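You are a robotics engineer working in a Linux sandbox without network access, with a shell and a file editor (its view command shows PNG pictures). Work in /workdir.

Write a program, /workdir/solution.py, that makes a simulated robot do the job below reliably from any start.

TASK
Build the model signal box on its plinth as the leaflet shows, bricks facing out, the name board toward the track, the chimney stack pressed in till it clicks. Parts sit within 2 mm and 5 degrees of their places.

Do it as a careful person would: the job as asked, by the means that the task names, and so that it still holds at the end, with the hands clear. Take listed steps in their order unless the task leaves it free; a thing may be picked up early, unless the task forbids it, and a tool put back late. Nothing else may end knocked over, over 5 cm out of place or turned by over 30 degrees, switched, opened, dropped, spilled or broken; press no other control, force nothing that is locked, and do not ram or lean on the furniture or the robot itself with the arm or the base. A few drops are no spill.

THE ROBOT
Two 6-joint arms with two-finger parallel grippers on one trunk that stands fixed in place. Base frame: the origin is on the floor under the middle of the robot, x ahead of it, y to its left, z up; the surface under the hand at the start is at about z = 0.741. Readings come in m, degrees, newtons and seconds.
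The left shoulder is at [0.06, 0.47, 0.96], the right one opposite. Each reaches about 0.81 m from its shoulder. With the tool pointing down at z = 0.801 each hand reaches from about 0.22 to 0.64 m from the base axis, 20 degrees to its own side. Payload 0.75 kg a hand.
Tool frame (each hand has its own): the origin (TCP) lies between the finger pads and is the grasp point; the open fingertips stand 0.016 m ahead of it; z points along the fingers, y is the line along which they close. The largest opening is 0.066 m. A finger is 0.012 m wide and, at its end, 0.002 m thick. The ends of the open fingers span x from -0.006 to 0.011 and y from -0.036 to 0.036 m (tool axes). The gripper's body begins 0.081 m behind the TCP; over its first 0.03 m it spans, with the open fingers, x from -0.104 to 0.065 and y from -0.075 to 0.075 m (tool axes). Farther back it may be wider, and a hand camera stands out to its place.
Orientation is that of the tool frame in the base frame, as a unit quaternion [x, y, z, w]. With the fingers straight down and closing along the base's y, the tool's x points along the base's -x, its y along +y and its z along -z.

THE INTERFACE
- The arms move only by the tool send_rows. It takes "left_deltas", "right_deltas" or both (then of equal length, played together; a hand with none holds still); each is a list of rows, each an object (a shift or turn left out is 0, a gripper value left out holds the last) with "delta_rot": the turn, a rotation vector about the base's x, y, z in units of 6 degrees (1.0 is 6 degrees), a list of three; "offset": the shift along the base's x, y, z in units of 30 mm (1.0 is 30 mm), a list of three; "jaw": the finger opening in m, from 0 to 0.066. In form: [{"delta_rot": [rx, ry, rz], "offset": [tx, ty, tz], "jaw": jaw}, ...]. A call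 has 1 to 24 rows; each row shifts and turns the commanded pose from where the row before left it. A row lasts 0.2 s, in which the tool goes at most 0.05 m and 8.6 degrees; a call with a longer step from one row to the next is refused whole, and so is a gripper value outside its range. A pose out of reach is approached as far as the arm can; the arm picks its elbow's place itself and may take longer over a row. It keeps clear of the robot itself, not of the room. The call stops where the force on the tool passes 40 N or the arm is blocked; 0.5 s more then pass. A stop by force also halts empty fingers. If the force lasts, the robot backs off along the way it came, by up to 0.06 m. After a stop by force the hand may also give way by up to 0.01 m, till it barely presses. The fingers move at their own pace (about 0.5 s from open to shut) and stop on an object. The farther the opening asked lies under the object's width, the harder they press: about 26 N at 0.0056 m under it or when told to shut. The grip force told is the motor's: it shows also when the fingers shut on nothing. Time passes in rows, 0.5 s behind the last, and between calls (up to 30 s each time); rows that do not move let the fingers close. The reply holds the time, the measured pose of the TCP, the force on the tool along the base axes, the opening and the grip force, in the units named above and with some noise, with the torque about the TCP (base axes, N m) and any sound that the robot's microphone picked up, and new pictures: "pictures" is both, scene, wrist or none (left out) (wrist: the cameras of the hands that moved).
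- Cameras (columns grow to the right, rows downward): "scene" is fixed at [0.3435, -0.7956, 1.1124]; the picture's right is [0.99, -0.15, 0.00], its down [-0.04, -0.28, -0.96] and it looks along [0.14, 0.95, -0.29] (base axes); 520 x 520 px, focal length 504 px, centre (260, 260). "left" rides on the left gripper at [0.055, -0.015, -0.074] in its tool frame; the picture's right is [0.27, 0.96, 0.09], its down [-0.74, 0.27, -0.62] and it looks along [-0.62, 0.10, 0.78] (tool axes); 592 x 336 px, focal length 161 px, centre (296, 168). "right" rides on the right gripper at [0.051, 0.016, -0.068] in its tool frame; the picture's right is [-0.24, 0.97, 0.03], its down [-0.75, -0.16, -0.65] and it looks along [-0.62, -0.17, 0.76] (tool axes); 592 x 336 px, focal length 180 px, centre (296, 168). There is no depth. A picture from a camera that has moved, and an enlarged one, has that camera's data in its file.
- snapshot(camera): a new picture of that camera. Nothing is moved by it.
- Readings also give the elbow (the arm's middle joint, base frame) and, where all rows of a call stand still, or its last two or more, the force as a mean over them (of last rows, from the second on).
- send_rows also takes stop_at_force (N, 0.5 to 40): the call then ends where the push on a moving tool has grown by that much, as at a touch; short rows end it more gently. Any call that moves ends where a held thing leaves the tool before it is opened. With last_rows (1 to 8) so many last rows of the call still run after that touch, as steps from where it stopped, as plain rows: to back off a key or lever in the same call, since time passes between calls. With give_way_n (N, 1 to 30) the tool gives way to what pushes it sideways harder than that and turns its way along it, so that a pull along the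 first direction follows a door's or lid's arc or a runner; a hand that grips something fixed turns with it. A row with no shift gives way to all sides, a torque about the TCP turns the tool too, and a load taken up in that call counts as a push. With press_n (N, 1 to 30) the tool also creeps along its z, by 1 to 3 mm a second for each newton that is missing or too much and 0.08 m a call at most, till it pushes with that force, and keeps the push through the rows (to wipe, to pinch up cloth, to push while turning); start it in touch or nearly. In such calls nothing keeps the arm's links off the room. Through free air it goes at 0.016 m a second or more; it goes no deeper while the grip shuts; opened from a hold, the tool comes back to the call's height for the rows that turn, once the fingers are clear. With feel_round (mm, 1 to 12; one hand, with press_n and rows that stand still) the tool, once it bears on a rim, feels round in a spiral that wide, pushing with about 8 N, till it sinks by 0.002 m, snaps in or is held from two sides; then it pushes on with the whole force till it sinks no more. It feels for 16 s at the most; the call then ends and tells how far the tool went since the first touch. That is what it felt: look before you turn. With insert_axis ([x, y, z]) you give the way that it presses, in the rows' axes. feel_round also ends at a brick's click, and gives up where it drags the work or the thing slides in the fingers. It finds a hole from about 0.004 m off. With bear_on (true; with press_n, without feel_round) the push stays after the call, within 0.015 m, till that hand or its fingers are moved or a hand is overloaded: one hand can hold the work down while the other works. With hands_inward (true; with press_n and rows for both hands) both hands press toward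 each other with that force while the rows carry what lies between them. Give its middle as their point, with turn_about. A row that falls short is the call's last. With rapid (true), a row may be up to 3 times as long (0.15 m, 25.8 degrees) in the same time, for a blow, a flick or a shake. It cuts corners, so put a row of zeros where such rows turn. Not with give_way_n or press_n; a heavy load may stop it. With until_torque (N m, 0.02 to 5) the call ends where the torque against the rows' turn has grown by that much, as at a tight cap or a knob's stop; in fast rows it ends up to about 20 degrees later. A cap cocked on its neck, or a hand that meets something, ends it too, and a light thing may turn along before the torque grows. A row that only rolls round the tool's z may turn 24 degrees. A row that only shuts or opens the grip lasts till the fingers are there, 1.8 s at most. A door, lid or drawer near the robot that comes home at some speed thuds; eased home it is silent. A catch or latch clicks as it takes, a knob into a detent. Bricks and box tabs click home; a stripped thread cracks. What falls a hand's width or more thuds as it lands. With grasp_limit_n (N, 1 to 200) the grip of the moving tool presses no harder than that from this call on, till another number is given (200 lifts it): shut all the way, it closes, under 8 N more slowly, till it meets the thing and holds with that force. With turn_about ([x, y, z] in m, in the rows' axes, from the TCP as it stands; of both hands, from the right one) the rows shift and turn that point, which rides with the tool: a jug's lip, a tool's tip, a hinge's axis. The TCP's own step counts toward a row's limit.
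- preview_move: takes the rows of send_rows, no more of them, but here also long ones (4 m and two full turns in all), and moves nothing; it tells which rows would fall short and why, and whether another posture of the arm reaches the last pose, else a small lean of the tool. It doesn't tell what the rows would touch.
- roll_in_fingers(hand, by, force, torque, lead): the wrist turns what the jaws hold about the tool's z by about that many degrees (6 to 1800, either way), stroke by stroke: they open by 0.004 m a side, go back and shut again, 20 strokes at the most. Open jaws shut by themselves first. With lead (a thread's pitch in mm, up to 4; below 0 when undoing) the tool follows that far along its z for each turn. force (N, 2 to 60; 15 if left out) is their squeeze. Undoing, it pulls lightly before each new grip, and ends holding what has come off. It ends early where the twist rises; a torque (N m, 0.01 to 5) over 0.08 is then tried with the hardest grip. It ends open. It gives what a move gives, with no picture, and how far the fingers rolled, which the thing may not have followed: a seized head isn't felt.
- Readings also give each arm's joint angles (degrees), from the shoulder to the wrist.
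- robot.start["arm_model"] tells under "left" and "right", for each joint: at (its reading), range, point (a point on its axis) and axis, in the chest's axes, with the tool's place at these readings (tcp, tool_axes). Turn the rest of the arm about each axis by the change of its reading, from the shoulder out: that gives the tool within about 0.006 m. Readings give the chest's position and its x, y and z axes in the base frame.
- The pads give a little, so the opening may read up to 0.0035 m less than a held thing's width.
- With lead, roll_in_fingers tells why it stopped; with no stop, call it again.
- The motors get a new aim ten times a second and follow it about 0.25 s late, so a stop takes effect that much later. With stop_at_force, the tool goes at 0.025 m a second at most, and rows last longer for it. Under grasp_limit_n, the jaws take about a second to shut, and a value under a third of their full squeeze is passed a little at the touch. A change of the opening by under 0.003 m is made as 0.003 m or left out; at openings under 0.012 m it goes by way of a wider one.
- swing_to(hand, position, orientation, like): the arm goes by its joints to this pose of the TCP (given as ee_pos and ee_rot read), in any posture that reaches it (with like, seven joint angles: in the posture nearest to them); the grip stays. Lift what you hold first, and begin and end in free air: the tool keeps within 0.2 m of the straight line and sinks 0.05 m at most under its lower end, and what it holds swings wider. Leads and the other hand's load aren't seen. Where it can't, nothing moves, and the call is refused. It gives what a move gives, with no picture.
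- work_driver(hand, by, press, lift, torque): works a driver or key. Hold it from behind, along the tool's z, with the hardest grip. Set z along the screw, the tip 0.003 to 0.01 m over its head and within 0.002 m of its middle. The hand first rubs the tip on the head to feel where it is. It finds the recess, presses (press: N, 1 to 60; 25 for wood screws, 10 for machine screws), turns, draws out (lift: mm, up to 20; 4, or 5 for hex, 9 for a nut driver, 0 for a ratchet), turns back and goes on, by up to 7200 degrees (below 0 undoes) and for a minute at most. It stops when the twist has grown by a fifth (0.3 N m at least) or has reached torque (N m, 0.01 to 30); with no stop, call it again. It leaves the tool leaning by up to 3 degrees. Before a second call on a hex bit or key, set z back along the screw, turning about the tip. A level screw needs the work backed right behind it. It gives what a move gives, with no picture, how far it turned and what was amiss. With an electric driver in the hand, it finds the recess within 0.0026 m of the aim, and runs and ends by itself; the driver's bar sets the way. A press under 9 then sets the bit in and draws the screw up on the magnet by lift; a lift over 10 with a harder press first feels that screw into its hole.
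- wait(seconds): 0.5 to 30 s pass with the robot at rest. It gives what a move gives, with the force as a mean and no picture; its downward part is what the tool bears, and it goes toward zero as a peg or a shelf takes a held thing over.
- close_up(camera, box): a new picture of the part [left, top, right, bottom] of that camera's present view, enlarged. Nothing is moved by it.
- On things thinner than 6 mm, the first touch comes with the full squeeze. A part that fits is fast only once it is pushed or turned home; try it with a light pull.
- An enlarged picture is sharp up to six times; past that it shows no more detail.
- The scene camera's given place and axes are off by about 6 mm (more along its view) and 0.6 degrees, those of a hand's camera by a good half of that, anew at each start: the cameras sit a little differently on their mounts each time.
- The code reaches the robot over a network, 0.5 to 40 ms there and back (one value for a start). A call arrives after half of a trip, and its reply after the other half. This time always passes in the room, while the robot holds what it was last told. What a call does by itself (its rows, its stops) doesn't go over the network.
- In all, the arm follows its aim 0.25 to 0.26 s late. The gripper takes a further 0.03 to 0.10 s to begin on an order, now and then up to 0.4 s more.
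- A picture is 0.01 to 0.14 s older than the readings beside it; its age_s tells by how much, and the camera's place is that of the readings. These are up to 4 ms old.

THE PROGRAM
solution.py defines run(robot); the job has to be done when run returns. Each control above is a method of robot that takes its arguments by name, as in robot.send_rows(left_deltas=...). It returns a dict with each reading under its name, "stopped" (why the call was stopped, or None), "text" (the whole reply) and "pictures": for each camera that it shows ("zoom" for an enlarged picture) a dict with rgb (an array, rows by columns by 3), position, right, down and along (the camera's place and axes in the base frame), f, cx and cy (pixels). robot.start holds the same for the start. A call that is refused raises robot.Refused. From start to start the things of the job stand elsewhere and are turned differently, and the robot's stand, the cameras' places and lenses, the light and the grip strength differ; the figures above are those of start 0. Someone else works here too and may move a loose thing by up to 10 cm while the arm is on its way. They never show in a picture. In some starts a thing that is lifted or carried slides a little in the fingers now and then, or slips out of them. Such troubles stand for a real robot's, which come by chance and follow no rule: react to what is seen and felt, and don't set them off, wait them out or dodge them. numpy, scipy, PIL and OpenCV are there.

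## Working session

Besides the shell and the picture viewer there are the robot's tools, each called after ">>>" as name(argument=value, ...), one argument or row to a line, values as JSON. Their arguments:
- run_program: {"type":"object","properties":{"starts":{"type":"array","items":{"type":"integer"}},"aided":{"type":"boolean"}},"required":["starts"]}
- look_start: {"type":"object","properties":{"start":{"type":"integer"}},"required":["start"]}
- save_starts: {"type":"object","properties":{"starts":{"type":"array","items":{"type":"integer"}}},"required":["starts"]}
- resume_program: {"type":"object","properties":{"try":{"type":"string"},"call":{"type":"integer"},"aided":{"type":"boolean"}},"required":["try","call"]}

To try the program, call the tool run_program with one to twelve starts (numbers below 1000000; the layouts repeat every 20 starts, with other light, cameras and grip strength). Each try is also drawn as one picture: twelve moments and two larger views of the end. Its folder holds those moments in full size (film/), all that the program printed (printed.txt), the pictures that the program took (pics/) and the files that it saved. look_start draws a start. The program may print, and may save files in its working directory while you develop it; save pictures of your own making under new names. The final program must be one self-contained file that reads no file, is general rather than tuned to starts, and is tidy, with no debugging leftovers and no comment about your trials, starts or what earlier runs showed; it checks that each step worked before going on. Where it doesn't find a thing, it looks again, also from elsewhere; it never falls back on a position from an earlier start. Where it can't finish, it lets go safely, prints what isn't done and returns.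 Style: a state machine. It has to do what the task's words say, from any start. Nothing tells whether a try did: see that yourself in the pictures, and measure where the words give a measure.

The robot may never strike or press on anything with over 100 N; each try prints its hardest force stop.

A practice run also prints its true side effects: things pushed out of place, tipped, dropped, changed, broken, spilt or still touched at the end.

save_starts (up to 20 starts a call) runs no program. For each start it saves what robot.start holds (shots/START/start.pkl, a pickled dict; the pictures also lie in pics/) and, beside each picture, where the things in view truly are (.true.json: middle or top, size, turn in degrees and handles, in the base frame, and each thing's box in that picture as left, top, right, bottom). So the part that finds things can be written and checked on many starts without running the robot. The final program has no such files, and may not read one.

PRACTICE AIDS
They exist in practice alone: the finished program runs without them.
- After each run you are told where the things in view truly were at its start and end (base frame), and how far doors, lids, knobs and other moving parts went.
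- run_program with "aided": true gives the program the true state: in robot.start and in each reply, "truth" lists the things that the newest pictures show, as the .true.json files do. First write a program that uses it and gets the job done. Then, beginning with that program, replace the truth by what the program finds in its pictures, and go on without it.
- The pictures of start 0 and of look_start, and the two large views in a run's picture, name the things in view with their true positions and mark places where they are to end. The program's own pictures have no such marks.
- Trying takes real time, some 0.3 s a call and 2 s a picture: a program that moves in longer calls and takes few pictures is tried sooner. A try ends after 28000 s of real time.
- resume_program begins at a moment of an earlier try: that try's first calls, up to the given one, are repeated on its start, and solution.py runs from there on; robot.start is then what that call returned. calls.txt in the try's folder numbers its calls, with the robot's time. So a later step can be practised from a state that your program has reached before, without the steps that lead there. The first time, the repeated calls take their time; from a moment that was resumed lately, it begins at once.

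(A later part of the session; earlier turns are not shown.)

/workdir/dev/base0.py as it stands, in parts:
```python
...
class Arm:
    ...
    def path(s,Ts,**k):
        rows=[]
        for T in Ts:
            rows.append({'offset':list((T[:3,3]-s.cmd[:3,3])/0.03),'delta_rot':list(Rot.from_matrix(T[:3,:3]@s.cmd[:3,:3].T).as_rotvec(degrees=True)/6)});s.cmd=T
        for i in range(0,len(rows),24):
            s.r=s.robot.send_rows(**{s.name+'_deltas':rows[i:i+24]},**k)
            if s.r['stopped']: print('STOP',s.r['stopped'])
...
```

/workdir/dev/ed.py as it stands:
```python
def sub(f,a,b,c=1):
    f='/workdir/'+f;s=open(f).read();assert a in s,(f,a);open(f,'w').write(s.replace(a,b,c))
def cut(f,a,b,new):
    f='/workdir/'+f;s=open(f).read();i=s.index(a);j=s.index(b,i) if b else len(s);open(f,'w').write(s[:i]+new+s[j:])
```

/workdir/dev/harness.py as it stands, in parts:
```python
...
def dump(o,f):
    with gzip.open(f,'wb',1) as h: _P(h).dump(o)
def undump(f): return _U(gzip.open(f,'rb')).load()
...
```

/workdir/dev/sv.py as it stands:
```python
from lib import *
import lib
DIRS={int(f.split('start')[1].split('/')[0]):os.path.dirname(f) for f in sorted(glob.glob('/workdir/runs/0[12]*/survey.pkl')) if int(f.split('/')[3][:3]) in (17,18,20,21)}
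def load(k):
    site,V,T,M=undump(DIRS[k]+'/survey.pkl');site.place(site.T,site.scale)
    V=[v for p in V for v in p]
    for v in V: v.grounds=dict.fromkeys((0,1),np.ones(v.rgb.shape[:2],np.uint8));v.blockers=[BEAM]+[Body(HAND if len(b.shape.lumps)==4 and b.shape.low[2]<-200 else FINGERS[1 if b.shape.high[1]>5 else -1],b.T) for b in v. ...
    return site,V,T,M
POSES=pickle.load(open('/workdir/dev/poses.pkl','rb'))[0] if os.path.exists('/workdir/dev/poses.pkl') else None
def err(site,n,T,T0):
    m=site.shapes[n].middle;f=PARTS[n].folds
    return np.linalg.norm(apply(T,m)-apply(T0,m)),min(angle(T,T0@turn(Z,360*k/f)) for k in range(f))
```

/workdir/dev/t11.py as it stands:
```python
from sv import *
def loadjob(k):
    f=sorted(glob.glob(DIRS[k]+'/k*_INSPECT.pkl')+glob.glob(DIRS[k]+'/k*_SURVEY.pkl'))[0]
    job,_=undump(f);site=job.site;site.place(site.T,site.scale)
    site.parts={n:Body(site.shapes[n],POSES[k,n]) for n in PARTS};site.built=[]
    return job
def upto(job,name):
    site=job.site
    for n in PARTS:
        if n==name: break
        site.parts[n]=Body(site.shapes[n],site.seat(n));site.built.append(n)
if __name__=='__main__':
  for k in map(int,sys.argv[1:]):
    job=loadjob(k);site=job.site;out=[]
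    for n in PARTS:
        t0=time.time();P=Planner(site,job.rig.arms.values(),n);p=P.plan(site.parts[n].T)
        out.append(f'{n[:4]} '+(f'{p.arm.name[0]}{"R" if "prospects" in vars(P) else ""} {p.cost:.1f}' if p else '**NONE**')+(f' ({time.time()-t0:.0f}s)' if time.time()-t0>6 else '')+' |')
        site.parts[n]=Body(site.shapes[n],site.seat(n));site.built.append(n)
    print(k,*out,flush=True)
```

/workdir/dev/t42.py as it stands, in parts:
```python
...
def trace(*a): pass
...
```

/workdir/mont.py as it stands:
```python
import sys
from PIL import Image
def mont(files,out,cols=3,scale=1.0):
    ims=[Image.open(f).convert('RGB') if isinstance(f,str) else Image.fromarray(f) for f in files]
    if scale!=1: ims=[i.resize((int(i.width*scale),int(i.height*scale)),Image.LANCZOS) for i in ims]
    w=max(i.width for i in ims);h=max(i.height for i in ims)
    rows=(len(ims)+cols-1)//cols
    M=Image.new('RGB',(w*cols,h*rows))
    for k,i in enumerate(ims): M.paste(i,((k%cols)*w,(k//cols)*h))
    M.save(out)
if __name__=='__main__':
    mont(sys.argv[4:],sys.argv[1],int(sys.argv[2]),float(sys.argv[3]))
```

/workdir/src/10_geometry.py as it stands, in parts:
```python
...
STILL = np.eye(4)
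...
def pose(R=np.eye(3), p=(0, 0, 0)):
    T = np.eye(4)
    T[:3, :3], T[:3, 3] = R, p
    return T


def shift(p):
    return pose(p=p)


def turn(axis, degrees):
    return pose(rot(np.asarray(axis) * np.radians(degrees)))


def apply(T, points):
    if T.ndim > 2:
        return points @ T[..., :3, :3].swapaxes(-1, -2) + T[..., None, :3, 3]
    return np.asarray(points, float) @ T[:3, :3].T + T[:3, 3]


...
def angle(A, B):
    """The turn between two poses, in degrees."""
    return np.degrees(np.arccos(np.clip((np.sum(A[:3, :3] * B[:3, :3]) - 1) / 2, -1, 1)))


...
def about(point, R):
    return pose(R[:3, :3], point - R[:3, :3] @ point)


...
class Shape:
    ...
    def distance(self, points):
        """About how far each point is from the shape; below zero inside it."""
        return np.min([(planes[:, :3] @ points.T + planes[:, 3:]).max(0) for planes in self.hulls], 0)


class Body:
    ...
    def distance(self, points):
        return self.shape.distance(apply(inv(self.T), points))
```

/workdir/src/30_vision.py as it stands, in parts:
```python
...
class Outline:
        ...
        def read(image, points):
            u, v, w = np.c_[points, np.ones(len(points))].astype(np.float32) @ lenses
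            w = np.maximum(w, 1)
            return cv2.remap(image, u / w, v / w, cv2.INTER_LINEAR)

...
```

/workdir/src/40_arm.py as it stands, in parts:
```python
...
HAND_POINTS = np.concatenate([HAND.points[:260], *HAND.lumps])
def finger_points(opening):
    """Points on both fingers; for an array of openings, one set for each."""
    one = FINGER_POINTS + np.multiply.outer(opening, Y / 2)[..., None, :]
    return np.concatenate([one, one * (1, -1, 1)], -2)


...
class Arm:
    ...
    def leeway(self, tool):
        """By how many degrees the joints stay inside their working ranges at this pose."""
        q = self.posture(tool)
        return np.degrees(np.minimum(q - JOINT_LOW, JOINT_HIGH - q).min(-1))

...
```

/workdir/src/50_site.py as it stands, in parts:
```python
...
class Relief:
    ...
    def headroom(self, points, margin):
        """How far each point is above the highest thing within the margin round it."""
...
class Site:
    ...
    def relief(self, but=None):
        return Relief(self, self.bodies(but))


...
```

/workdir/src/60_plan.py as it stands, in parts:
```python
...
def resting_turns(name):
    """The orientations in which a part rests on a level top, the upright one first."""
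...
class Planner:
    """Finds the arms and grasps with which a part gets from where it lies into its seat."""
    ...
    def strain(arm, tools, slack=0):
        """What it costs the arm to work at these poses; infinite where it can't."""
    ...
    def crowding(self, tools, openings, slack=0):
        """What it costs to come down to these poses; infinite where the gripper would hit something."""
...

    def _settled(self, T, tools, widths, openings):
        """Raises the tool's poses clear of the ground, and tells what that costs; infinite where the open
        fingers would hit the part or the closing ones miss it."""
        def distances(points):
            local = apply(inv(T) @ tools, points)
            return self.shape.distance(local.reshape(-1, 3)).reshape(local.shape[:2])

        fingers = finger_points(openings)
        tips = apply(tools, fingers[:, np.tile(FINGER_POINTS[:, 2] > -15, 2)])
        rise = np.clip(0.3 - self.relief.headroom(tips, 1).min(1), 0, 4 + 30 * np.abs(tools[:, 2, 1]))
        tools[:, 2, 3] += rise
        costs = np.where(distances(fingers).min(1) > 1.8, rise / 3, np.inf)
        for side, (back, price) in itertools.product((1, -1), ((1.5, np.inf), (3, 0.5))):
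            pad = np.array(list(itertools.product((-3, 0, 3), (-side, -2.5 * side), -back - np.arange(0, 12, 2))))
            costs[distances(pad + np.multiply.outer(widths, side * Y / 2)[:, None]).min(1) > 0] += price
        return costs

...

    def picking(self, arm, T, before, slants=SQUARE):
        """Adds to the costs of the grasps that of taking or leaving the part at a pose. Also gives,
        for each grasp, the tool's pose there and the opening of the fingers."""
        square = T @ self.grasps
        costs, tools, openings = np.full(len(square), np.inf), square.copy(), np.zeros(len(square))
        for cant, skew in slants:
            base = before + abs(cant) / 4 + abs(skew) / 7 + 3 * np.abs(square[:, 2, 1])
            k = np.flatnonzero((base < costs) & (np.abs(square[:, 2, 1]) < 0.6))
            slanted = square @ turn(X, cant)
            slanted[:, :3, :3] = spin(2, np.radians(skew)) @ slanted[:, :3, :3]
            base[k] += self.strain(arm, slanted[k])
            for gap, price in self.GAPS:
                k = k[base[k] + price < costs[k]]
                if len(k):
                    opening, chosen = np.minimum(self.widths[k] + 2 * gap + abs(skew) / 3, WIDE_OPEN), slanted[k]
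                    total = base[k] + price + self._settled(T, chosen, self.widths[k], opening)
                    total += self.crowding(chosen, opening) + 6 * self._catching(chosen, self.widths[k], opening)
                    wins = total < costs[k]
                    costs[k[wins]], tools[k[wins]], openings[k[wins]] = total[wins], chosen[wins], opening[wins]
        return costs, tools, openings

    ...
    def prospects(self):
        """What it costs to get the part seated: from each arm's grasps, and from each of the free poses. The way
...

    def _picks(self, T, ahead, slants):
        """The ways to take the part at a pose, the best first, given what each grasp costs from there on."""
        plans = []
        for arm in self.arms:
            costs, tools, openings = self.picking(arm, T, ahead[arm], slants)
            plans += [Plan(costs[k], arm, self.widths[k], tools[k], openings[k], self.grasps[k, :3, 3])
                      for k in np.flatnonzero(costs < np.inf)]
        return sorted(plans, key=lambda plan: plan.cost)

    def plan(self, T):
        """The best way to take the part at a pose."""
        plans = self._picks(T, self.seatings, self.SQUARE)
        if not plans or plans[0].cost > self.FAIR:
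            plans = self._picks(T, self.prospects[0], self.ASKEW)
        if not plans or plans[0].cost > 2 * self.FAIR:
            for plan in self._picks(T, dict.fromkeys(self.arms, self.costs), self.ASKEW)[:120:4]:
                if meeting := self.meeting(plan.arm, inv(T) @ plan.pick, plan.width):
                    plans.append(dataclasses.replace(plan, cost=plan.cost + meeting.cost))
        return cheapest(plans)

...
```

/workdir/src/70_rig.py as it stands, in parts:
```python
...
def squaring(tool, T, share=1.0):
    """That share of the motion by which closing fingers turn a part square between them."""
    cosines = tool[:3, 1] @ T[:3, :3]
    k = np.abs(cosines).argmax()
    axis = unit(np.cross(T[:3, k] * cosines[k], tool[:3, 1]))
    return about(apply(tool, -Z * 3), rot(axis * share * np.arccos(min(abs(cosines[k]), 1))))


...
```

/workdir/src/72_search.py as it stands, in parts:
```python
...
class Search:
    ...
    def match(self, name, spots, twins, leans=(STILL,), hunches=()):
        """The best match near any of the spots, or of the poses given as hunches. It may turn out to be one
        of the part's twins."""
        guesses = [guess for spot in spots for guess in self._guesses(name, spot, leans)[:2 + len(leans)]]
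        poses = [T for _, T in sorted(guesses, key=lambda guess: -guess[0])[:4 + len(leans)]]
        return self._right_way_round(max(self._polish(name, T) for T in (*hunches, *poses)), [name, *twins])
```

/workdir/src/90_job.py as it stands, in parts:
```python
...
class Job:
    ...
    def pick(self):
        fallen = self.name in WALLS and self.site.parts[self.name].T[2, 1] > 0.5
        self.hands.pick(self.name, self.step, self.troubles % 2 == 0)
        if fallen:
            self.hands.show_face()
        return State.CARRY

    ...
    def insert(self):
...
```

```bash
cd /workdir; cat > dev/t45.py <<'E'
import glob,re,numpy as np
rows=[]
for f in sorted(glob.glob('/workdir/runs/0[23][013469]_*/trace.txt')):
    L=open(f).read().split('\n');name=None
    for i,l in enumerate(L):
        m=re.match(r'#\d+ ===== (.*?) (left|right) (\S+) lean (\S+) cant (\S+)',l)
        if m: name,cost,lean,cant=m[1],float(m[3]),float(m[4]),float(m[5])
        if re.match(r'#\d+ light',l):
            e=np.array(re.search(r'\[(.*?)\]',L[i-1])[1].split(),float)
            nxt=' '.join(L[i:i+6]);bad='did not close' in nxt;slip='slipped' in nxt or 'left the' in nxt
            g=re.search(r'grip vs plan \[(.*?)\]',nxt)
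            g=np.array(g[1].split(),float) if g else np.zeros(6)
            rows.append((f.split('/')[3],l.split()[0],name,cost,cant,np.hypot(*e[:2]),e[2],bad,slip,np.linalg.norm(g[3:])))
print(len(rows))
a=np.array([r[5:7] for r in rows]);print(np.percentile(a,[1,5,25,50,75,95,99],axis=0).round(1).T)
for r in rows:
    if r[7] or r[8] or r[6]>1.8 or r[5]>2.5 or r[9]>15: print(*[f'{x:.1f}' if isinstance(x,float) else x for x in r])
E
python dev/t45.py; cat dev/t32.py; cat src/40_arm.py
```

```text
325
[[ 0.1  0.2  0.5  0.8  1.3  2.5  4. ]
 [-2.5 -1.7 -0.4  0.1  0.7  2.9 27.8]]
026_start48 #983 desk 17.5 -5.2 0.2 1.3 False False 29.7
026_start48 #1313 cabin 6.2 0.0 1.6 5.1 False False 0.4
026_start51 #483 two-window wall 22.2 -0.0 1.7 5.3 True False 0.0
026_start51 #567 two-window wall 19.1 -9.9 0.6 2.9 False True 0.0
026_start51 #630 two-window wall 21.5 -9.5 1.1 3.3 True False 0.0
026_start51 #670 two-window wall 21.8 -11.6 0.6 3.5 False False 24.3
026_start51 #1006 floor 1.4 0.1 2.4 2.2 False False 0.4
026_start52 #374 two-window wall 12.9 6.5 2.2 2.8 False False 3.2
026_start77 #395 two-window wall 19.6 -11.7 1.9 6.2 True False 0.0
026_start77 #436 two-window wall 16.5 4.5 1.4 3.5 False False 1.6
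026_start77 #862 floor 13.6 -9.2 0.1 -0.5 False False 25.1
026_start77 #914 floor 14.9 0.1 0.4 0.8 False False 24.5
026_start77 #1160 desk 0.9 0.4 2.8 1.4 False False 2.8
029_start30 #429 one-window wall 1.9 0.1 0.7 1.9 False False 0.8
029_start30 #1210 chimney 14.7 10.0 1.9 -0.4 False False 29.9
029_start31 #225 flue wall 3.9 -2.5 3.3 5.7 False False 0.4
029_start31 #742 desk 1.2 0.1 3.4 -1.9 False False 0.5
029_start31 #889 lever frame 1.3 -0.1 3.4 2.7 False False 0.5
029_start34 #463 one-window wall 16.2 -30.2 1.1 1.7 False False 39.7
029_start34 #795 floor 3.3 0.1 1.5 3.8 False False 1.2
029_start34 #1387 roof 1.6 0.3 0.8 1.5 False True 0.0
029_start34 #1424 roof 1.6 0.2 1.9 2.7 False False 0.2
029_start34 #1504 chimney 15.4 0.2 1.6 -1.4 False False 22.8
029_start35 #1123 chimney 5.0 -0.0 2.7 -1.6 False False 4.0
029_start36 #575 floor 7.2 -0.1 1.0 0.6 False False 16.3
029_start36 #978 cabin 0.9 0.0 0.9 2.4 False False 0.2
030_start38 #504 door wall 1.1 -0.2 0.2 0.4 False True 0.0
030_start38 #847 desk 3.7 -0.4 1.7 27.1 True False 0.0
030_start38 #882 desk 3.7 -0.7 4.1 28.4 True False 0.0
030_start38 #917 desk 3.7 -0.5 3.5 31.3 True False 0.0
030_start38 #952 desk 3.7 -0.7 7.1 30.0 True False 0.0
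030_start38 #1016 desk 3.7 -0.3 4.4 28.1 True False 0.0
030_start38 #1051 desk 3.7 -0.7 4.5 13.5 False False 2.0
030_start38 #1395 cabin 13.9 -0.0 0.8 -0.1 False False 25.2
030_start39 #974 cabin 1.1 0.0 2.4 2.1 False False 0.4
030_start39 #1107 chimney 10.2 -0.6 0.6 3.5 False False 6.9
030_start42 #1250 chimney 14.1 -0.2 0.9 1.5 False False 34.1
030_start44 #720 floor 14.4 -1.5 1.8 3.6 False False 24.6
030_start44 #850 stairs 0.9 0.2 3.0 2.7 False False 1.1
030_start47 #576 door wall 1.5 -0.1 2.7 -0.2 False False 0.9
031_start58 #1044 cabin 2.2 -0.0 0.7 2.2 False False 24.9
031_start62 #232 flue wall 0.9 2.6 2.8 -2.5 False False 1.3
031_start62 #1218 chimney 14.0 -0.3 0.9 0.0 False False 28.4
031_start64 #606 floor 13.8 -4.8 1.2 2.5 False False 8.3
031_start67 #673 floor 1.3 0.1 2.6 0.7 False False 1.1
031_start67 #738 stairs 0.7 0.3 2.8 -1.2 False False 0.2
031_start67 #1158 chimney 20.2 -9.8 2.2 2.5 True False 0.0
031_start67 #1187 chimney 16.3 -10.6 1.6 0.0 True False 0.0
031_start67 #1217 chimney 15.4 -10.4 0.7 0.1 False False 35.4
from t11 import *
# flat walls / odd rests: planner coverage
k=int(sys.argv[1]);rng=np.random.default_rng(k)
for n in PARTS:
    if len(sys.argv)>2 and not any(n.startswith(q) for q in sys.argv[2:]): continue
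    job=loadjob(k);upto(job,n);site=job.site;P=Planner(site,job.rig.arms.values(),n);out=[]
    for i,r in enumerate(resting_turns(n)):
        F=[T for T in P.free_poses if abs(T[2,:3]@r[2,:3]-1)<1e-3][:3];t0=time.time()
        out.append(f'{r[2,:3].round(1)+0}: '+' '.join((lambda p:f'{p.cost:.0f}' if p else '**')(P.plan(T)) for T in F)+f' ({time.time()-t0:.0f}s)')
    print(n,len(P.grasps),*out,flush=True)


# ---------------------------------------------------------------------------------------------
# The gripper, in the tool's axes, with the origin between the ends of the fingers
# ---------------------------------------------------------------------------------------------

WIDE_OPEN = 66.0


def finger_shape(side):
    def slab(outline, thickest):
        return Solid([(x, side * y, z) for x, z in outline
                      for y in (-0.102 * z, min(1.75 - 0.437 * z, thickest))], 'finger')

    ring = np.arange(16) * np.pi / 8
    return Shape([slab([(-4.95, 0), (4.95, 0), (15.55, -53), (-24.1, -53)], 25),
                  slab([(-24.1, -53), (15, -53), (15, -72), (-31, -72)], 24.5),
                  slab(zip(12.1 + 12.2 * np.cos(ring), -67.1 + 12.2 * np.sin(ring)), 24),
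                  slab([(-23, -72), (17, -72), (17, -90), (-23, -90)], 27)], spacing=4)


FINGERS = {side: finger_shape(side) for side in (1, -1)}
CAMERA_OUTLINE = ((27, -100), (53, -82), (67, -96), (53, -110))
BRACKET_OUTLINE = ((-42, -155), (-42, -138), (-108, -110), (-126, -140), (-85, -160))
HAND = Shape([box((-23, 22), 77, (-121, -90), 'finger'), box((-42, 18), 25, (-230, -112), 'finger'),
              Solid([(x, y, z) for x, z in CAMERA_OUTLINE for y in (-28, 28)], 'finger'),
              Solid([(x, y, z) for x, z in BRACKET_OUTLINE for y in (-22, 22)], 'finger')], spacing=9)
FINGER_POINTS = np.array([(x, y, z) for z in (0, -2, -5, -8, -12, -16, -21, -27, -34, -42, -53, -65, -78)
                          for x in np.linspace(-5 + 0.36 * z, 5 - (0.2 if z > -55 else 0.3) * z, 4)
                          for y in (-0.1 * z, min(1.75 - 0.44 * z, 26))])
HAND_POINTS = np.concatenate([HAND.points[:260], *HAND.lumps])


def finger_points(opening):
    """Points on both fingers; for an array of openings, one set for each."""
    one = FINGER_POINTS + np.multiply.outer(opening, Y / 2)[..., None, :]
    return np.concatenate([one, one * (1, -1, 1)], -2)


def fingers_at(tool, opening):
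    return [Body(shape, tool @ shift(Y * side * opening / 2)) for side, shape in FINGERS.items()]


# ---------------------------------------------------------------------------------------------
# The arms
# ---------------------------------------------------------------------------------------------

UPPER_ARM, FOREARM, WRIST_TO_TCP, CRANK = 305.85, 300.0, 199.7, np.radians(11.23)
TCP_TO_TIPS = shift((3.5, 0, 16))
TOOL_AXES = np.array([[0, 0, 1], [0, 1, 0], [-1, 0, 0.0]])
DOWN = pose(np.diag([-1.0, 1, -1]))
BEAM = Body(Shape([box((0, 180), (y, y + 118), (773, 833), 'finger') for y in range(-590, 590, 118)], 100), STILL)
JOINT_LOW, JOINT_HIGH = np.radians([[-120, -60, 26, -110, 10, -170], [120, 67, 165, 110, 121, 170]])
OVERRUN = np.radians([30, 2, 3, 40, 3, 3])                 # by how much the joints may pass those working ranges
SAG = np.radians([0, 0.17, 0.08, 0.8, 0.2, 0])             # of each joint, for a newton metre of load
PLAY = np.radians([0.15, 0.85, 0.3, 0.2, 0.15, 0.2])       # by how much friction holds a joint back
SMALLEST_STEP = np.radians([0.03, 0.04, 0.06, 0.08, 0.08, 0.15])


class Trouble(Exception):
    """A step did not come out as it should have."""


class Blocked(Trouble):
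    """An arm was stopped on its way."""


def spin(axis, angles):
    """Rotation matrices about a coordinate axis."""
    R = np.zeros(np.shape(angles) + (3, 3))
    a, b = (axis + 1) % 3, (axis + 2) % 3
    R[..., axis, axis] = 1
    R[..., a, a] = R[..., b, b] = np.cos(angles)
    R[..., b, a], R[..., a, b] = np.sin(angles), -np.sin(angles)
    return R


def camera_pose(picture):
    axes = np.array([picture['right'], picture['down'], picture['along']]).T
    return pose(Rotation.from_matrix(axes).as_matrix(), np.array(picture['position']) * 1000)


class Arm:
    """One arm. `errors` tells how its readings are off: for each joint an offset, a sag under the
    arm's weight and two terms that go round with it; last, a shift and turn of the fingers.
    `bias` is what pictures add to that for the place where the hand now is."""

    ERROR_SPREADS = np.array([[0.05] * 6, [0, 0.005, 0.005, 0.015, 0.015, 0], [0.004] * 6, [0.004] * 6,
                              [0.7, 0.5, 1.2, 0.004, 0.004, 0.004]])

    def __init__(self, robot, name):
        self.robot, self.name = robot, name
        self.side = 1 if name == 'left' else -1
        self.shoulder = np.array([60.0, 470 * self.side, 960])
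        self.errors, self.bias = np.zeros_like(self.ERROR_SPREADS), STILL
        self.clicks = 0
        self._take(robot.start)
        self.command = self.holding
        picture = robot.start['pictures'][name]
        self.mount = inv(self.reading @ TCP_TO_TIPS) @ camera_pose(picture)
        self.f, self.size = picture['f'], np.array(picture['rgb'].shape[1::-1])
        self.gaze = unit((0, -0.28 * self.size[1], self.f))
        self.home = np.radians([-10 * self.side, -28, 95, 0, 80, 0])

    # Kinematics; all of it takes arrays of postures or poses as well.

    def _links(self, q):
        waist = spin(2, q[..., 0])
        elbow = self.shoulder + (waist @ spin(1, q[..., 1] + CRANK))[..., 2] * UPPER_ARM
        forearm = waist @ spin(1, q[..., 1] + q[..., 2] - np.pi / 2) @ spin(0, q[..., 3])
        hand = forearm @ spin(1, q[..., 4]) @ spin(0, q[..., 5]) @ TOOL_AXES
        return waist, elbow, forearm, elbow + forearm[..., 0] * FOREARM, hand

    def forward(self, q):
        *_, wrist, hand = self._links(q)
        T = np.zeros(q.shape[:-1] + (4, 4))
        T[..., :3, :3], T[..., :3, 3], T[..., 3, 3] = hand, wrist + hand[..., 2] * WRIST_TO_TCP, 1
        return T

    def inverse(self, T):
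        x, y, z = np.moveaxis(T[..., :3, 3] - T[..., :3, 2] * WRIST_TO_TCP - self.shoulder, -1, 0)
        far = np.clip(np.sqrt(x * x + y * y + z * z), 10, UPPER_ARM + FOREARM - 0.1)
        waist = np.arctan2(y, x)
        upper = np.arctan2(np.hypot(x, y), z) - np.arccos((UPPER_ARM ** 2 + far ** 2 - FOREARM ** 2) / (2 * UPPER_ARM * far))
        bend = np.arccos((far ** 2 - UPPER_ARM ** 2 - FOREARM ** 2) / (2 * UPPER_ARM * FOREARM))
        M = spin(1, np.pi / 2 - upper - bend) @ spin(2, -waist) @ T[..., :3, :3] @ TOOL_AXES.T
        return np.stack([waist, upper - CRANK, bend + CRANK, np.arctan2(M[..., 1, 0], -M[..., 2, 0]),
                         np.arccos(np.clip(M[..., 0, 0], -1, 1)), np.arctan2(M[..., 0, 1], M[..., 0, 2])], -1)

    def loads(self, q):
        """Roughly the torques that the arm's weight puts on its joints, in newton metres."""
        waist, elbow, forearm, wrist, hand = self._links(q)
        weights = ((self.shoulder / 3 + elbow / 1.5, 7.8), (0.35 * elbow + 0.65 * wrist, 6.9),
                   (wrist + 95 * hand[..., 2], 7.4))
        hinges = ((self.shoulder, waist[..., 1], 0), (elbow, waist[..., 1], 1), (wrist, forearm[..., 0], 2),
                  (wrist, forearm[..., 1], 2))
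        torques = np.zeros(q.shape)
        for joint, (point, axis, first) in enumerate(hinges, 1):
            lever = sum((centre - point) * newtons for centre, newtons in weights[first:]) / 1000
            torques[..., joint] = lever[..., 0] * axis[..., 1] - lever[..., 1] * axis[..., 0]
        return torques

    def _misreading(self, q):
        offset, sag, sine, cosine, _ = self.errors
        return offset + sag * self.loads(q) + sine * np.sin(q) + cosine * np.cos(q)

    def tool_at(self, q):
        return self.bias @ self.forward(q + self._misreading(q)) @ TCP_TO_TIPS @ untwist(self.errors[-1])

    def camera_at(self, q):
        return self.tool_at(q) @ self.mount

    def posture(self, tool):
        """The joint readings at which the fingers truly are at this pose."""
        true = self.inverse(inv(self.bias) @ tool @ inv(TCP_TO_TIPS @ untwist(self.errors[-1])))
        return true - self._misreading(true - self._misreading(true))

    def leeway(self, tool):
        """By how many degrees the joints stay inside their working ranges at this pose."""
        q = self.posture(tool)
        return np.degrees(np.minimum(q - JOINT_LOW, JOINT_HIGH - q).min(-1))

    @property
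    def tool(self):
        return self.tool_at(self.q)

    def beads(self, q):
        """The centres and radii of balls that cover the arm."""
        _, elbow, _, wrist, _ = self._links(q)
        links = np.r_[np.linspace(self.shoulder, elbow, 8), np.linspace(elbow, wrist, 8)]
        hand = apply(self.tool_at(q), np.r_[HAND_POINTS[::3], finger_points(self.opening)[::5]])
        return np.r_[links, hand], np.repeat([55, 12], [len(links), len(hand)])

    def clearance(self, other, postures):
        """How near the arm comes to the other one in these postures."""
        theirs, their_radii = other.beads(other.q)
        return min((cdist(own, theirs) - radii[:, None] - their_radii).min() for own, radii in map(self.beads, postures))

    def sight_pose(self, target, orientation, distance):
        """The pose with that orientation from which the camera sees the target clear of the fingers."""
        tool = orientation.copy()
        tool[..., :3, 3] = target - tool[..., :3, :3] @ apply(self.mount, distance * self.gaze)
        return tool

    # Motion

    def _take(self, reply):
        self.reply = reply
        self.clicks += any(word in str(reply.get('heard')) for word in ('snap', 'click'))
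        self.reading = pose(Rotation.from_quat(reply[self.name + '_ee_rot']).as_matrix(),
                            np.array(reply[self.name + '_ee_pos']) * 1000)
        self.q = self.inverse(self.reading)
        self.opening = reply[self.name + '_grip_width'] * 1000
        self.lift = reply[self.name + '_ft_force'][2]

    def _send(self, rows, **options):
        try:
            self._take(self.robot.send_rows(**{self.name + '_deltas': rows}, **options))
        except self.robot.Refused as refusal:
            raise Trouble(f'the {self.name} arm refuses a move: {refusal}') from refusal
        if self.reply['stopped']:
            self.command = self.reading
            raise Blocked(f"the {self.name} arm stopped: {self.reply['stopped']}")
        if 'out of reach' in self.reply['text']:
            self.command = self.holding
            raise Blocked(f'the {self.name} arm fell short')

    @property
    def holding(self):
        """The command that holds the arm where it is."""
        return self.forward(self.q - SAG * self.loads(self.q))

    @property
    def aim(self):
        """The posture that the motors are told to take."""
        return self.inverse(self.command)

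    def drive(self, postures):
        """Gives the motors these postures as their aims, one for each row."""
        for first in range(0, len(postures), 24):
            poses = [self.command, *self.forward(np.array(postures[first:first + 24]))]
            self._send([{'offset': ((B[:3, 3] - A[:3, 3]) / 30).tolist(),
                         'delta_rot': (np.degrees(rotvec(B[:3, :3] @ A[:3, :3].T)) / 6).tolist()}
                        for A, B in zip(poses, poses[1:])])
            self.command = poses[-1]

    def ramp(self, start, end, pace=30.0):
        """Postures from one to another, with the tool going about `pace` from each to the next."""
        fine = self.forward(np.linspace(start, end, 21))
        rows = max(max(apart(a, b) / pace, angle(a, b) / (pace / 4)) for a, b in zip(fine, fine[1:])) * 20
        return list(np.linspace(start, end, int(rows) + 2)[1:])

    def _reaching(self, tool):
        """The posture for a pose; if that is too far off, the tool leans outward till its tips get there."""
        axis = unit(np.cross(tool[:3, 2], tool[:3, 3] - self.shoulder))
        postures = self.posture(np.array([about(tool[:3, 3], turn(axis, lean)) @ tool for lean in np.arange(0, 40, 0.5)]))
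        return postures[np.argmax(postures[:, 2] > JOINT_LOW[2] - OVERRUN[2])]

    def along(self, tools, q):
        """The postures that lead on from one through these poses, as nearly as the joints' ranges allow."""
        postures = np.unwrap([q, *map(self._reaching, tools)], axis=0)[1:]
        return list(np.clip(postures, JOINT_LOW - OVERRUN, JOINT_HIGH + OVERRUN))

    def move(self, postures, pace=30.0, rest=1, learn=0.0):
        """Moves through these postures and rests at the last. The aims lead the joints by their sag and
        friction; in free air, a share of the error that is left is learnt for the next move."""
        q, aims = self.q, [self.aim]
        for goal in postures:
            lead = PLAY * np.clip((goal - q) / SMALLEST_STEP, -1, 1)
            first, last = (posture + lead - SAG * self.loads(posture) for posture in (q, goal))
            aims += self.ramp(aims[-1], first) + self.ramp(first, last, pace)
            q = goal
        self.drive(aims[1:] + aims[-1:] * rest)
        if np.abs(q - self.q).max() > 0.2:
            self.command = self.holding
            raise Blocked(f'the {self.name} arm did not get where it was sent')
        self.command = self.forward(aims[-1] - learn * np.clip(q - self.q, -0.03, 0.03))

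    def follow(self, tools, pace, **options):
        self.move(self.along(tools, self.q), pace, **options)

    def bear_down(self, hardest):
        """Pushes straight down on what the fingers touch, harder in steps up to that many newtons or till
        it clicks, and eases off again. Each joint's aim gets ahead by as much as the joint gives way."""
        start, levers = self.aim, (self.tool[2, 3] - self.tool_at(self.q + 1e-3 * np.eye(6))[:, 2, 3])
        clicks = self.clicks
        for newtons in range(4, hardest + 1, 4):
            if self.clicks == clicks:
                self.drive([start + SAG * levers * min(n, newtons) for n in range(newtons - 3, newtons + 3)])
                trace('press', newtons, self.tool[:3, 3], np.array(self.reply[self.name + '_ft_force']), self.clicks)
        self.drive(self.ramp(self.aim, start, 3))

    def grip(self, opening, force=200):
        self._send([{'jaw': float(np.clip(opening, 0, WIDE_OPEN)) / 1000}], grasp_limit_n=force)
```

```bash
cd /workdir; for f in runs/0{23,24,29,30,31}_*/trace.txt; do grep -h "=====\|neither" $f | awk -v f=$(echo $f|cut -d/ -f2) '{ for(i=1;i<=NF;i++) if($i=="lean" && $(i-1)>12) print f,$0; if($3=="neither") print f,$0}' | cut -c1-90; done; cat dev/t41.py dev/t11.py dev/lib.py
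```

```text
023_start22 #1056 ===== chimney left 14.77 lean 35.77 cant -5.06 [0.01 3.59 15.04]
023_start24 #758 ===== floor left 13.44 lean 37.60 cant 0.10 [12.36 -0.00 4.72]
023_start25 #579 ===== floor right 12.13 lean 45.02 cant -0.05 [-11.63 -0.00 4.88]
023_start27 #1499 TROUBLE neither hand can take the chimney
023_start27 #1512 ===== chimney left 21.33 lean 33.30 cant -11.50 [0.18 6.78 16.47]
023_start37 #410 ===== flue wall left 12.27 lean 4.80 cant -1.42 [26.09 -1.98 23.17]
024_start57 #496 ===== door wall left 16.05 lean 40.18 cant -0.22 [0.01 1.61 39.48]
024_start57 #650 ===== door wall left 17.44 lean 3.74 cant -0.04 [-9.11 -0.24 23.20]
024_start57 #811 ===== floor left 13.95 lean 31.25 cant 8.98 [13.59 0.06 6.45]
024_start57 #1097 TROUBLE neither hand can take the stove
024_start57 #1114 TROUBLE neither hand can take the stove
024_start57 #1131 TROUBLE neither hand can take the stove
024_start57 #1148 TROUBLE neither hand can take the stove
024_start57 #1165 TROUBLE neither hand can take the stove
024_start57 #1182 TROUBLE neither hand can take the stove
024_start57 #1199 TROUBLE neither hand can take the stove
024_start57 #1216 TROUBLE neither hand can take the stove
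029_start30 #1196 ===== chimney right 14.65 lean 36.19 cant 10.01 [-0.01 1.64 14.68]
029_start34 #451 ===== one-window wall right 16.22 lean 31.31 cant -30.19 [-0.78 0.00 34.9
029_start34 #1490 ===== chimney left 15.40 lean 39.37 cant 0.20 [0.00 1.59 17.75]
030_start38 #538 ===== door wall left 22.23 lean 1.17 cant -0.90 [-8.46 0.96 22.02]
030_start38 #576 ===== door wall right 13.47 lean 0.36 cant -0.01 [-0.00 1.24 22.01]
030_start38 #1383 ===== cabin right 13.93 lean 59.95 cant -0.04 [-46.59 1.00 38.86]
030_start42 #1238 ===== chimney left 14.12 lean 34.67 cant -0.20 [0.01 1.75 14.99]
030_start44 #709 ===== floor left 14.36 lean 37.63 cant -1.48 [12.37 -0.10 6.44]
030_start45 #717 ===== floor right 12.04 lean 44.96 cant 0.03 [-11.60 0.00 4.86]
031_start62 #1204 ===== chimney left 14.02 lean 42.03 cant -0.32 [0.02 2.69 14.83]
031_start64 #595 ===== floor left 13.84 lean 38.03 cant -4.81 [12.39 0.00 7.06]
031_start67 #1132 TROUBLE neither hand can take the chimney
031_start67 #1146 ===== chimney left 20.23 lean 35.67 cant -9.76 [-0.03 5.90 14.81]
031_start67 #1175 ===== chimney left 16.34 lean 29.10 cant -10.64 [0.01 -4.71 16.05]
031_start67 #1205 ===== chimney left 15.43 lean 28.98 cant -10.45 [0.00 0.83 15.73]
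from lib import *
job,_=undump(sys.argv[1]);site=job.site;n=job.name
T=site.parts[n].T
P=Planner(site,job.rig.arms.values(),n);t=time.time()
s=P.plan(T);print(n,s.cost,s.width,s.opening,np.degrees(np.arccos(-s.pick[2,2])),time.time()-t)
from sv import *
def loadjob(k):
    f=sorted(glob.glob(DIRS[k]+'/k*_INSPECT.pkl')+glob.glob(DIRS[k]+'/k*_SURVEY.pkl'))[0]
    job,_=undump(f);site=job.site;site.place(site.T,site.scale)
    site.parts={n:Body(site.shapes[n],POSES[k,n]) for n in PARTS};site.built=[]
    return job
def upto(job,name):
    site=job.site
    for n in PARTS:
        if n==name: break
        site.parts[n]=Body(site.shapes[n],site.seat(n));site.built.append(n)
if __name__=='__main__':
  for k in map(int,sys.argv[1:]):
    job=loadjob(k);site=job.site;out=[]
    for n in PARTS:
        t0=time.time();P=Planner(site,job.rig.arms.values(),n);p=P.plan(site.parts[n].T)
        out.append(f'{n[:4]} '+(f'{p.arm.name[0]}{"R" if "prospects" in vars(P) else ""} {p.cost:.1f}' if p else '**NONE**')+(f' ({time.time()-t0:.0f}s)' if time.time()-t0>6 else '')+' |')
        site.parts[n]=Body(site.shapes[n],site.seat(n));site.built.append(n)
    print(k,*out,flush=True)
import glob,sys,pickle,time,json,os
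sys.path.insert(0,'/workdir')
from mont import mont
for f in sorted(glob.glob('/workdir/src/*.py')): exec(compile(open(f).read(),f,'exec'))
exec(open('/workdir/dev/common.py').read())
exec(compile(open('/workdir/dev/harness.py').read(),'harness','exec'))
```

```bash
cd /workdir/dev; cat > t46.py <<'E'
from lib import *
# Monte Carlo: small parts near obstacles/edges -> plan?
def samples(job,n,rng,N):
    site=job.site;shape=site.shapes[n];rel=site.relief(but=n);out=[]
    while len(out)<N:
        r=resting_turns(n)[rng.integers(n=='chimney',len(resting_turns(n)))]
        T=turn(Z,rng.uniform(0,360))@r@shift(-shape.middle)
        p=np.array([rng.uniform(200,670),rng.uniform(-420,480),site.T[2,3]]);l=apply(inv(site.T),p)
        if not(-380<l[0]<380 and -160<l[1]<225): continue
        T=shift(p)@T;pts=apply(T,shape.points);h=rel.headroom(pts*(1,1,0)+Z*site.T[2,3],0)
        if np.ptp(h)>1 or h.min()<-1 or (h.min()>1 and h.min()<9): continue
        T[2,3]+=site.T[2,3]-h.min()-pts[:,2].min();out.append(T)
    return out
if __name__=='__main__':
  rng=np.random.default_rng(1);res=[]
  for run in('031_start61','031_start64','031_start63'):
    for n in('chimney','stove','desk','lever frame'):
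        for f in sorted(glob.glob(f'../runs/{run}/k*INSPECT.pkl'))[::-1]:
            job,_=undump(f)
            if job.name==n: break
        site=job.site;P=Planner(site,job.rig.arms.values(),n);P.prospects;t=time.time();o=[]
        for T in samples(job,n,rng,25):
            site.parts[n].T=T;P.relief=site.relief(but=n);p=P.plan(T);o.append(f'{p.cost:.0f}' if p else '**')
            res.append((f,n,T,p and p.cost))
        print(run,n,*o,f'{time.time()-t:.0f}s',flush=True)
  pickle.dump(res,open('/tmp/mc.pkl','wb'))
E
export OMP_NUM_THREADS=1; timeout 570 python t46.py
```

```text
031_start61 chimney 8 7 4 5 5 5 3 3 3 8 7 4 3 3 7 9 3 5 4 6 12 8 4 4 5 11s
031_start61 stove 6 1 4 7 4 6 2 6 2 9 0 3 5 1 3 1 4 4 6 6 0 1 6 1 4 8s
031_start61 desk 1 1 3 2 6 2 2 13 12 4 11 11 2 12 1 7 16 1 14 17 1 4 10 7 1 27s
031_start61 lever frame 16 8 21 7 7 3 4 18 15 2 7 16 6 6 ** 5 6 16 6 2 10 13 11 23 5 44s
031_start64 chimney 3 6 3 5 4 12 7 25 5 ** 10 6 9 6 10 21 8 12 8 4 3 3 6 8 9 20s
031_start64 stove 4 1 2 5 12 2 9 12 1 2 3 9 19 2 8 1 5 4 6 2 1 10 4 10 10 16s
031_start64 desk 11 2 1 5 6 14 1 1 6 1 1 7 2 9 16 15 5 1 6 14 14 1 14 4 12 35s
031_start64 lever frame 18 9 12 4 14 14 14 7 11 3 3 6 3 14 3 9 7 7 9 15 6 2 8 6 5 60s
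031_start63 chimney 4 14 9 3 5 7 12 11 9 10 5 5 3 4 3 3 8 9 14 7 4 5 4 4 3 20s
031_start63 stove 1 4 1 9 0 8 1 0 4 1 1 1 2 2 2 8 1 16 1 1 1 1 1 8 8 10s
031_start63 desk 2 4 12 15 11 3 4 17 2 6 12 2 4 9 11 8 9 5 5 5 4 13 7 19 5 48s
031_start63 lever frame 21 7 20 7 2 23 6 11 12 12 1 2 14 3 5 18 11 15 3 3 11 4 4 12 17 67s
```

```bash
cd /workdir; cat > /tmp/e.py <<'E'
import sys;sys.path.insert(0,'/workdir/dev')
from ed import *
f='src/60_plan.py'
sub(f,"def _settled(self, T, tools, widths, openings):","def _settled(self, T, tools, widths, openings, slack):")
sub(f,"distances(fingers).min(1) > 1.8, rise","distances(fingers).min(1) > 1.8 - 1.3 * slack, rise")
sub(f,"def picking(self, arm, T, before, slants=SQUARE):","def picking(self, arm, T, before, slants=SQUARE, slack=0):")
sub(f,"base[k] += self.strain(arm, slanted[k])","base[k] += self.strain(arm, slanted[k], slack)")
sub(f,"self._settled(T, chosen, self.widths[k], opening)","self._settled(T, chosen, self.widths[k], opening, slack)")
sub(f,"total += self.crowding(chosen, opening) +","total += self.crowding(chosen, opening, slack) +")
sub(f,"def _picks(self, T, ahead, slants):","def _picks(self, T, ahead, slants, slack):")
sub(f,"self.picking(arm, T, ahead[arm], slants)","self.picking(arm, T, ahead[arm], slants, slack)")
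sub(f,'''    def plan(self, T):
        """The best way to take the part at a pose."""
        plans = self._picks(T, self.seatings, self.SQUARE)''','''    def plan(self, T, slack=0):
        """The best way to take the part at a pose. With slack, it makes do with less room."""
        plans = self._picks(T, self.seatings, self.SQUARE, slack)''')
sub(f,"self._picks(T, self.prospects[0], self.ASKEW)","self._picks(T, self.prospects[0], self.ASKEW, slack)")
sub(f,"dict.fromkeys(self.arms, self.costs), self.ASKEW)","dict.fromkeys(self.arms, self.costs), self.ASKEW, slack)")
E
python /tmp/e.py; cd dev; cat > t47.py <<'E'
from lib import *
cases=[(f,n,T) for f,n,T,c in pickle.load(open('/tmp/mc.pkl','rb')) if not c]
for f in glob.glob('../runs/031_start67/k1132*')+glob.glob('../runs/023_start27/k1499*'): cases.append((f,'chimney',None))
rng=np.random.default_rng(0)
for f,n,T in cases:
    job,_=undump(f);site=job.site
    if T is None: T=site.parts[n].T
    P=Planner(site,job.rig.arms.values(),n);o=[]
    print(f[8:],n,T[:3,3].round(),apply(inv(site.board.T),apply(T,P.shape.middle)).round(),T[2,:3].round(1),site.board.shape.high.round())
    for i in range(8):
        U=shift((*rng.normal(0,.5,2),rng.normal(0,.4)))@about(T[:3,3],turn(Z,rng.normal(0,2)))@T if i else T
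        site.parts[n].T=U;P.relief=site.relief(but=n)
        o.append('/'.join((lambda p:f'{p.cost:.0f}' if p else '**')(P.plan(U,s)) for s in (0,1)))
    print('   ',*o,flush=True)
E
export OMP_NUM_THREADS=1; timeout 570 python t47.py
```

```text
031_start61/k0930_INSPECT.pkl lever frame [641.   2. 746.] [ 15. 209.  -5.] [ 0. -1.  0.] [303. 178.   9.]
    **/** **/** **/** **/** **/** **/** **/** **/**
031_start64/k1145_INSPECT.pkl chimney [552.  20. 759.] [-33.  92.   7.] [ 0. -1.  0.] [316. 186.   9.]
    **/** **/** **/22 **/21 **/21 **/21 **/28 **/22
031_start67/k1132_RECOVER.pkl chimney [659. 202. 758.] [-258.  197.   -3.] [ 0.  -1.   0.1] [314. 184.   9.]
    **/15 **/16 19/15 19/15 19/15 15/13 **/15 **/15
023_start27/k1499_RECOVER.pkl chimney [660. 201. 755.] [-255.  197.   -5.] [0.  1.  0.2] [314. 185.   9.]
    **/17 **/17 **/17 **/16 **/16 **/16 **/16 **/19
```

```bash
cd /workdir/dev; cat > t48.py <<'E'
from lib import *
for f in glob.glob('../runs/031_start67/k1132*')+glob.glob('../runs/031_start67/k1162*')+glob.glob('../runs/031_start67/k1191*')+glob.glob('../runs/023_start27/k1499*'):
    job,_=undump(f);site=job.site;n='chimney';T=site.parts[n].T
    P=Planner(site,job.rig.arms.values(),n)
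    for s in(0,1):
        p=P.plan(T,s)
        if p: print(f[8:25],s,*map(fmt,(p.cost,'lean',np.degrees(np.arccos(-p.pick[2,2])),'cant',np.degrees(np.arcsin(p.pick[2,1])),'askew',angle(squaring(STILL,inv(p.pick)@T),STILL),(inv(T)@p.pick)[:3,3],'open',p.opening,'leeway',p.arm.leeway(p.pick),'fingerroom',site.parts[n].distance(apply(p.pick,finger_points(p.opening))).min(),P.relief.headroom(apply(p.pick,finger_points(p.opening)),1).min(),P.relief.headroom(apply(p.pick,HAND_POINTS),8).min())))
E
export OMP_NUM_THREADS=1; timeout 570 python t48.py
```

```text
031_start67/k1132 1 15.45 lean 34.24 cant -4.84 askew 28.75 [0.02 -4.93 15.88] open 28.11 leeway 3.72 fingerroom 3.06 -2.97 28.25
031_start67/k1162 0 18.51 lean 34.30 cant -4.93 askew 38.62 [-0.01 4.77 15.87] open 28.44 leeway 8.24 fingerroom 2.78 0.30 28.05
031_start67/k1162 1 15.16 lean 34.30 cant -4.93 askew 38.62 [-0.01 4.98 15.88] open 37.44 leeway 8.26 fingerroom 6.22 -1.91 28.25
031_start67/k1191 0 15.92 lean 41.78 cant -4.36 askew 39.20 [0.01 -4.45 15.63] open 37.44 leeway 1.99 fingerroom 5.76 0.30 15.63
031_start67/k1191 1 14.36 lean 34.39 cant -4.84 askew 38.63 [0.01 -3.32 15.77] open 37.44 leeway 0.53 fingerroom 6.11 0.30 26.28
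023_start27/k1499 1 16.50 lean 24.26 cant -7.25 askew 37.64 [0.24 4.36 16.21] open 31.46 leeway 5.01 fingerroom 3.68 -3.72 40.55
```

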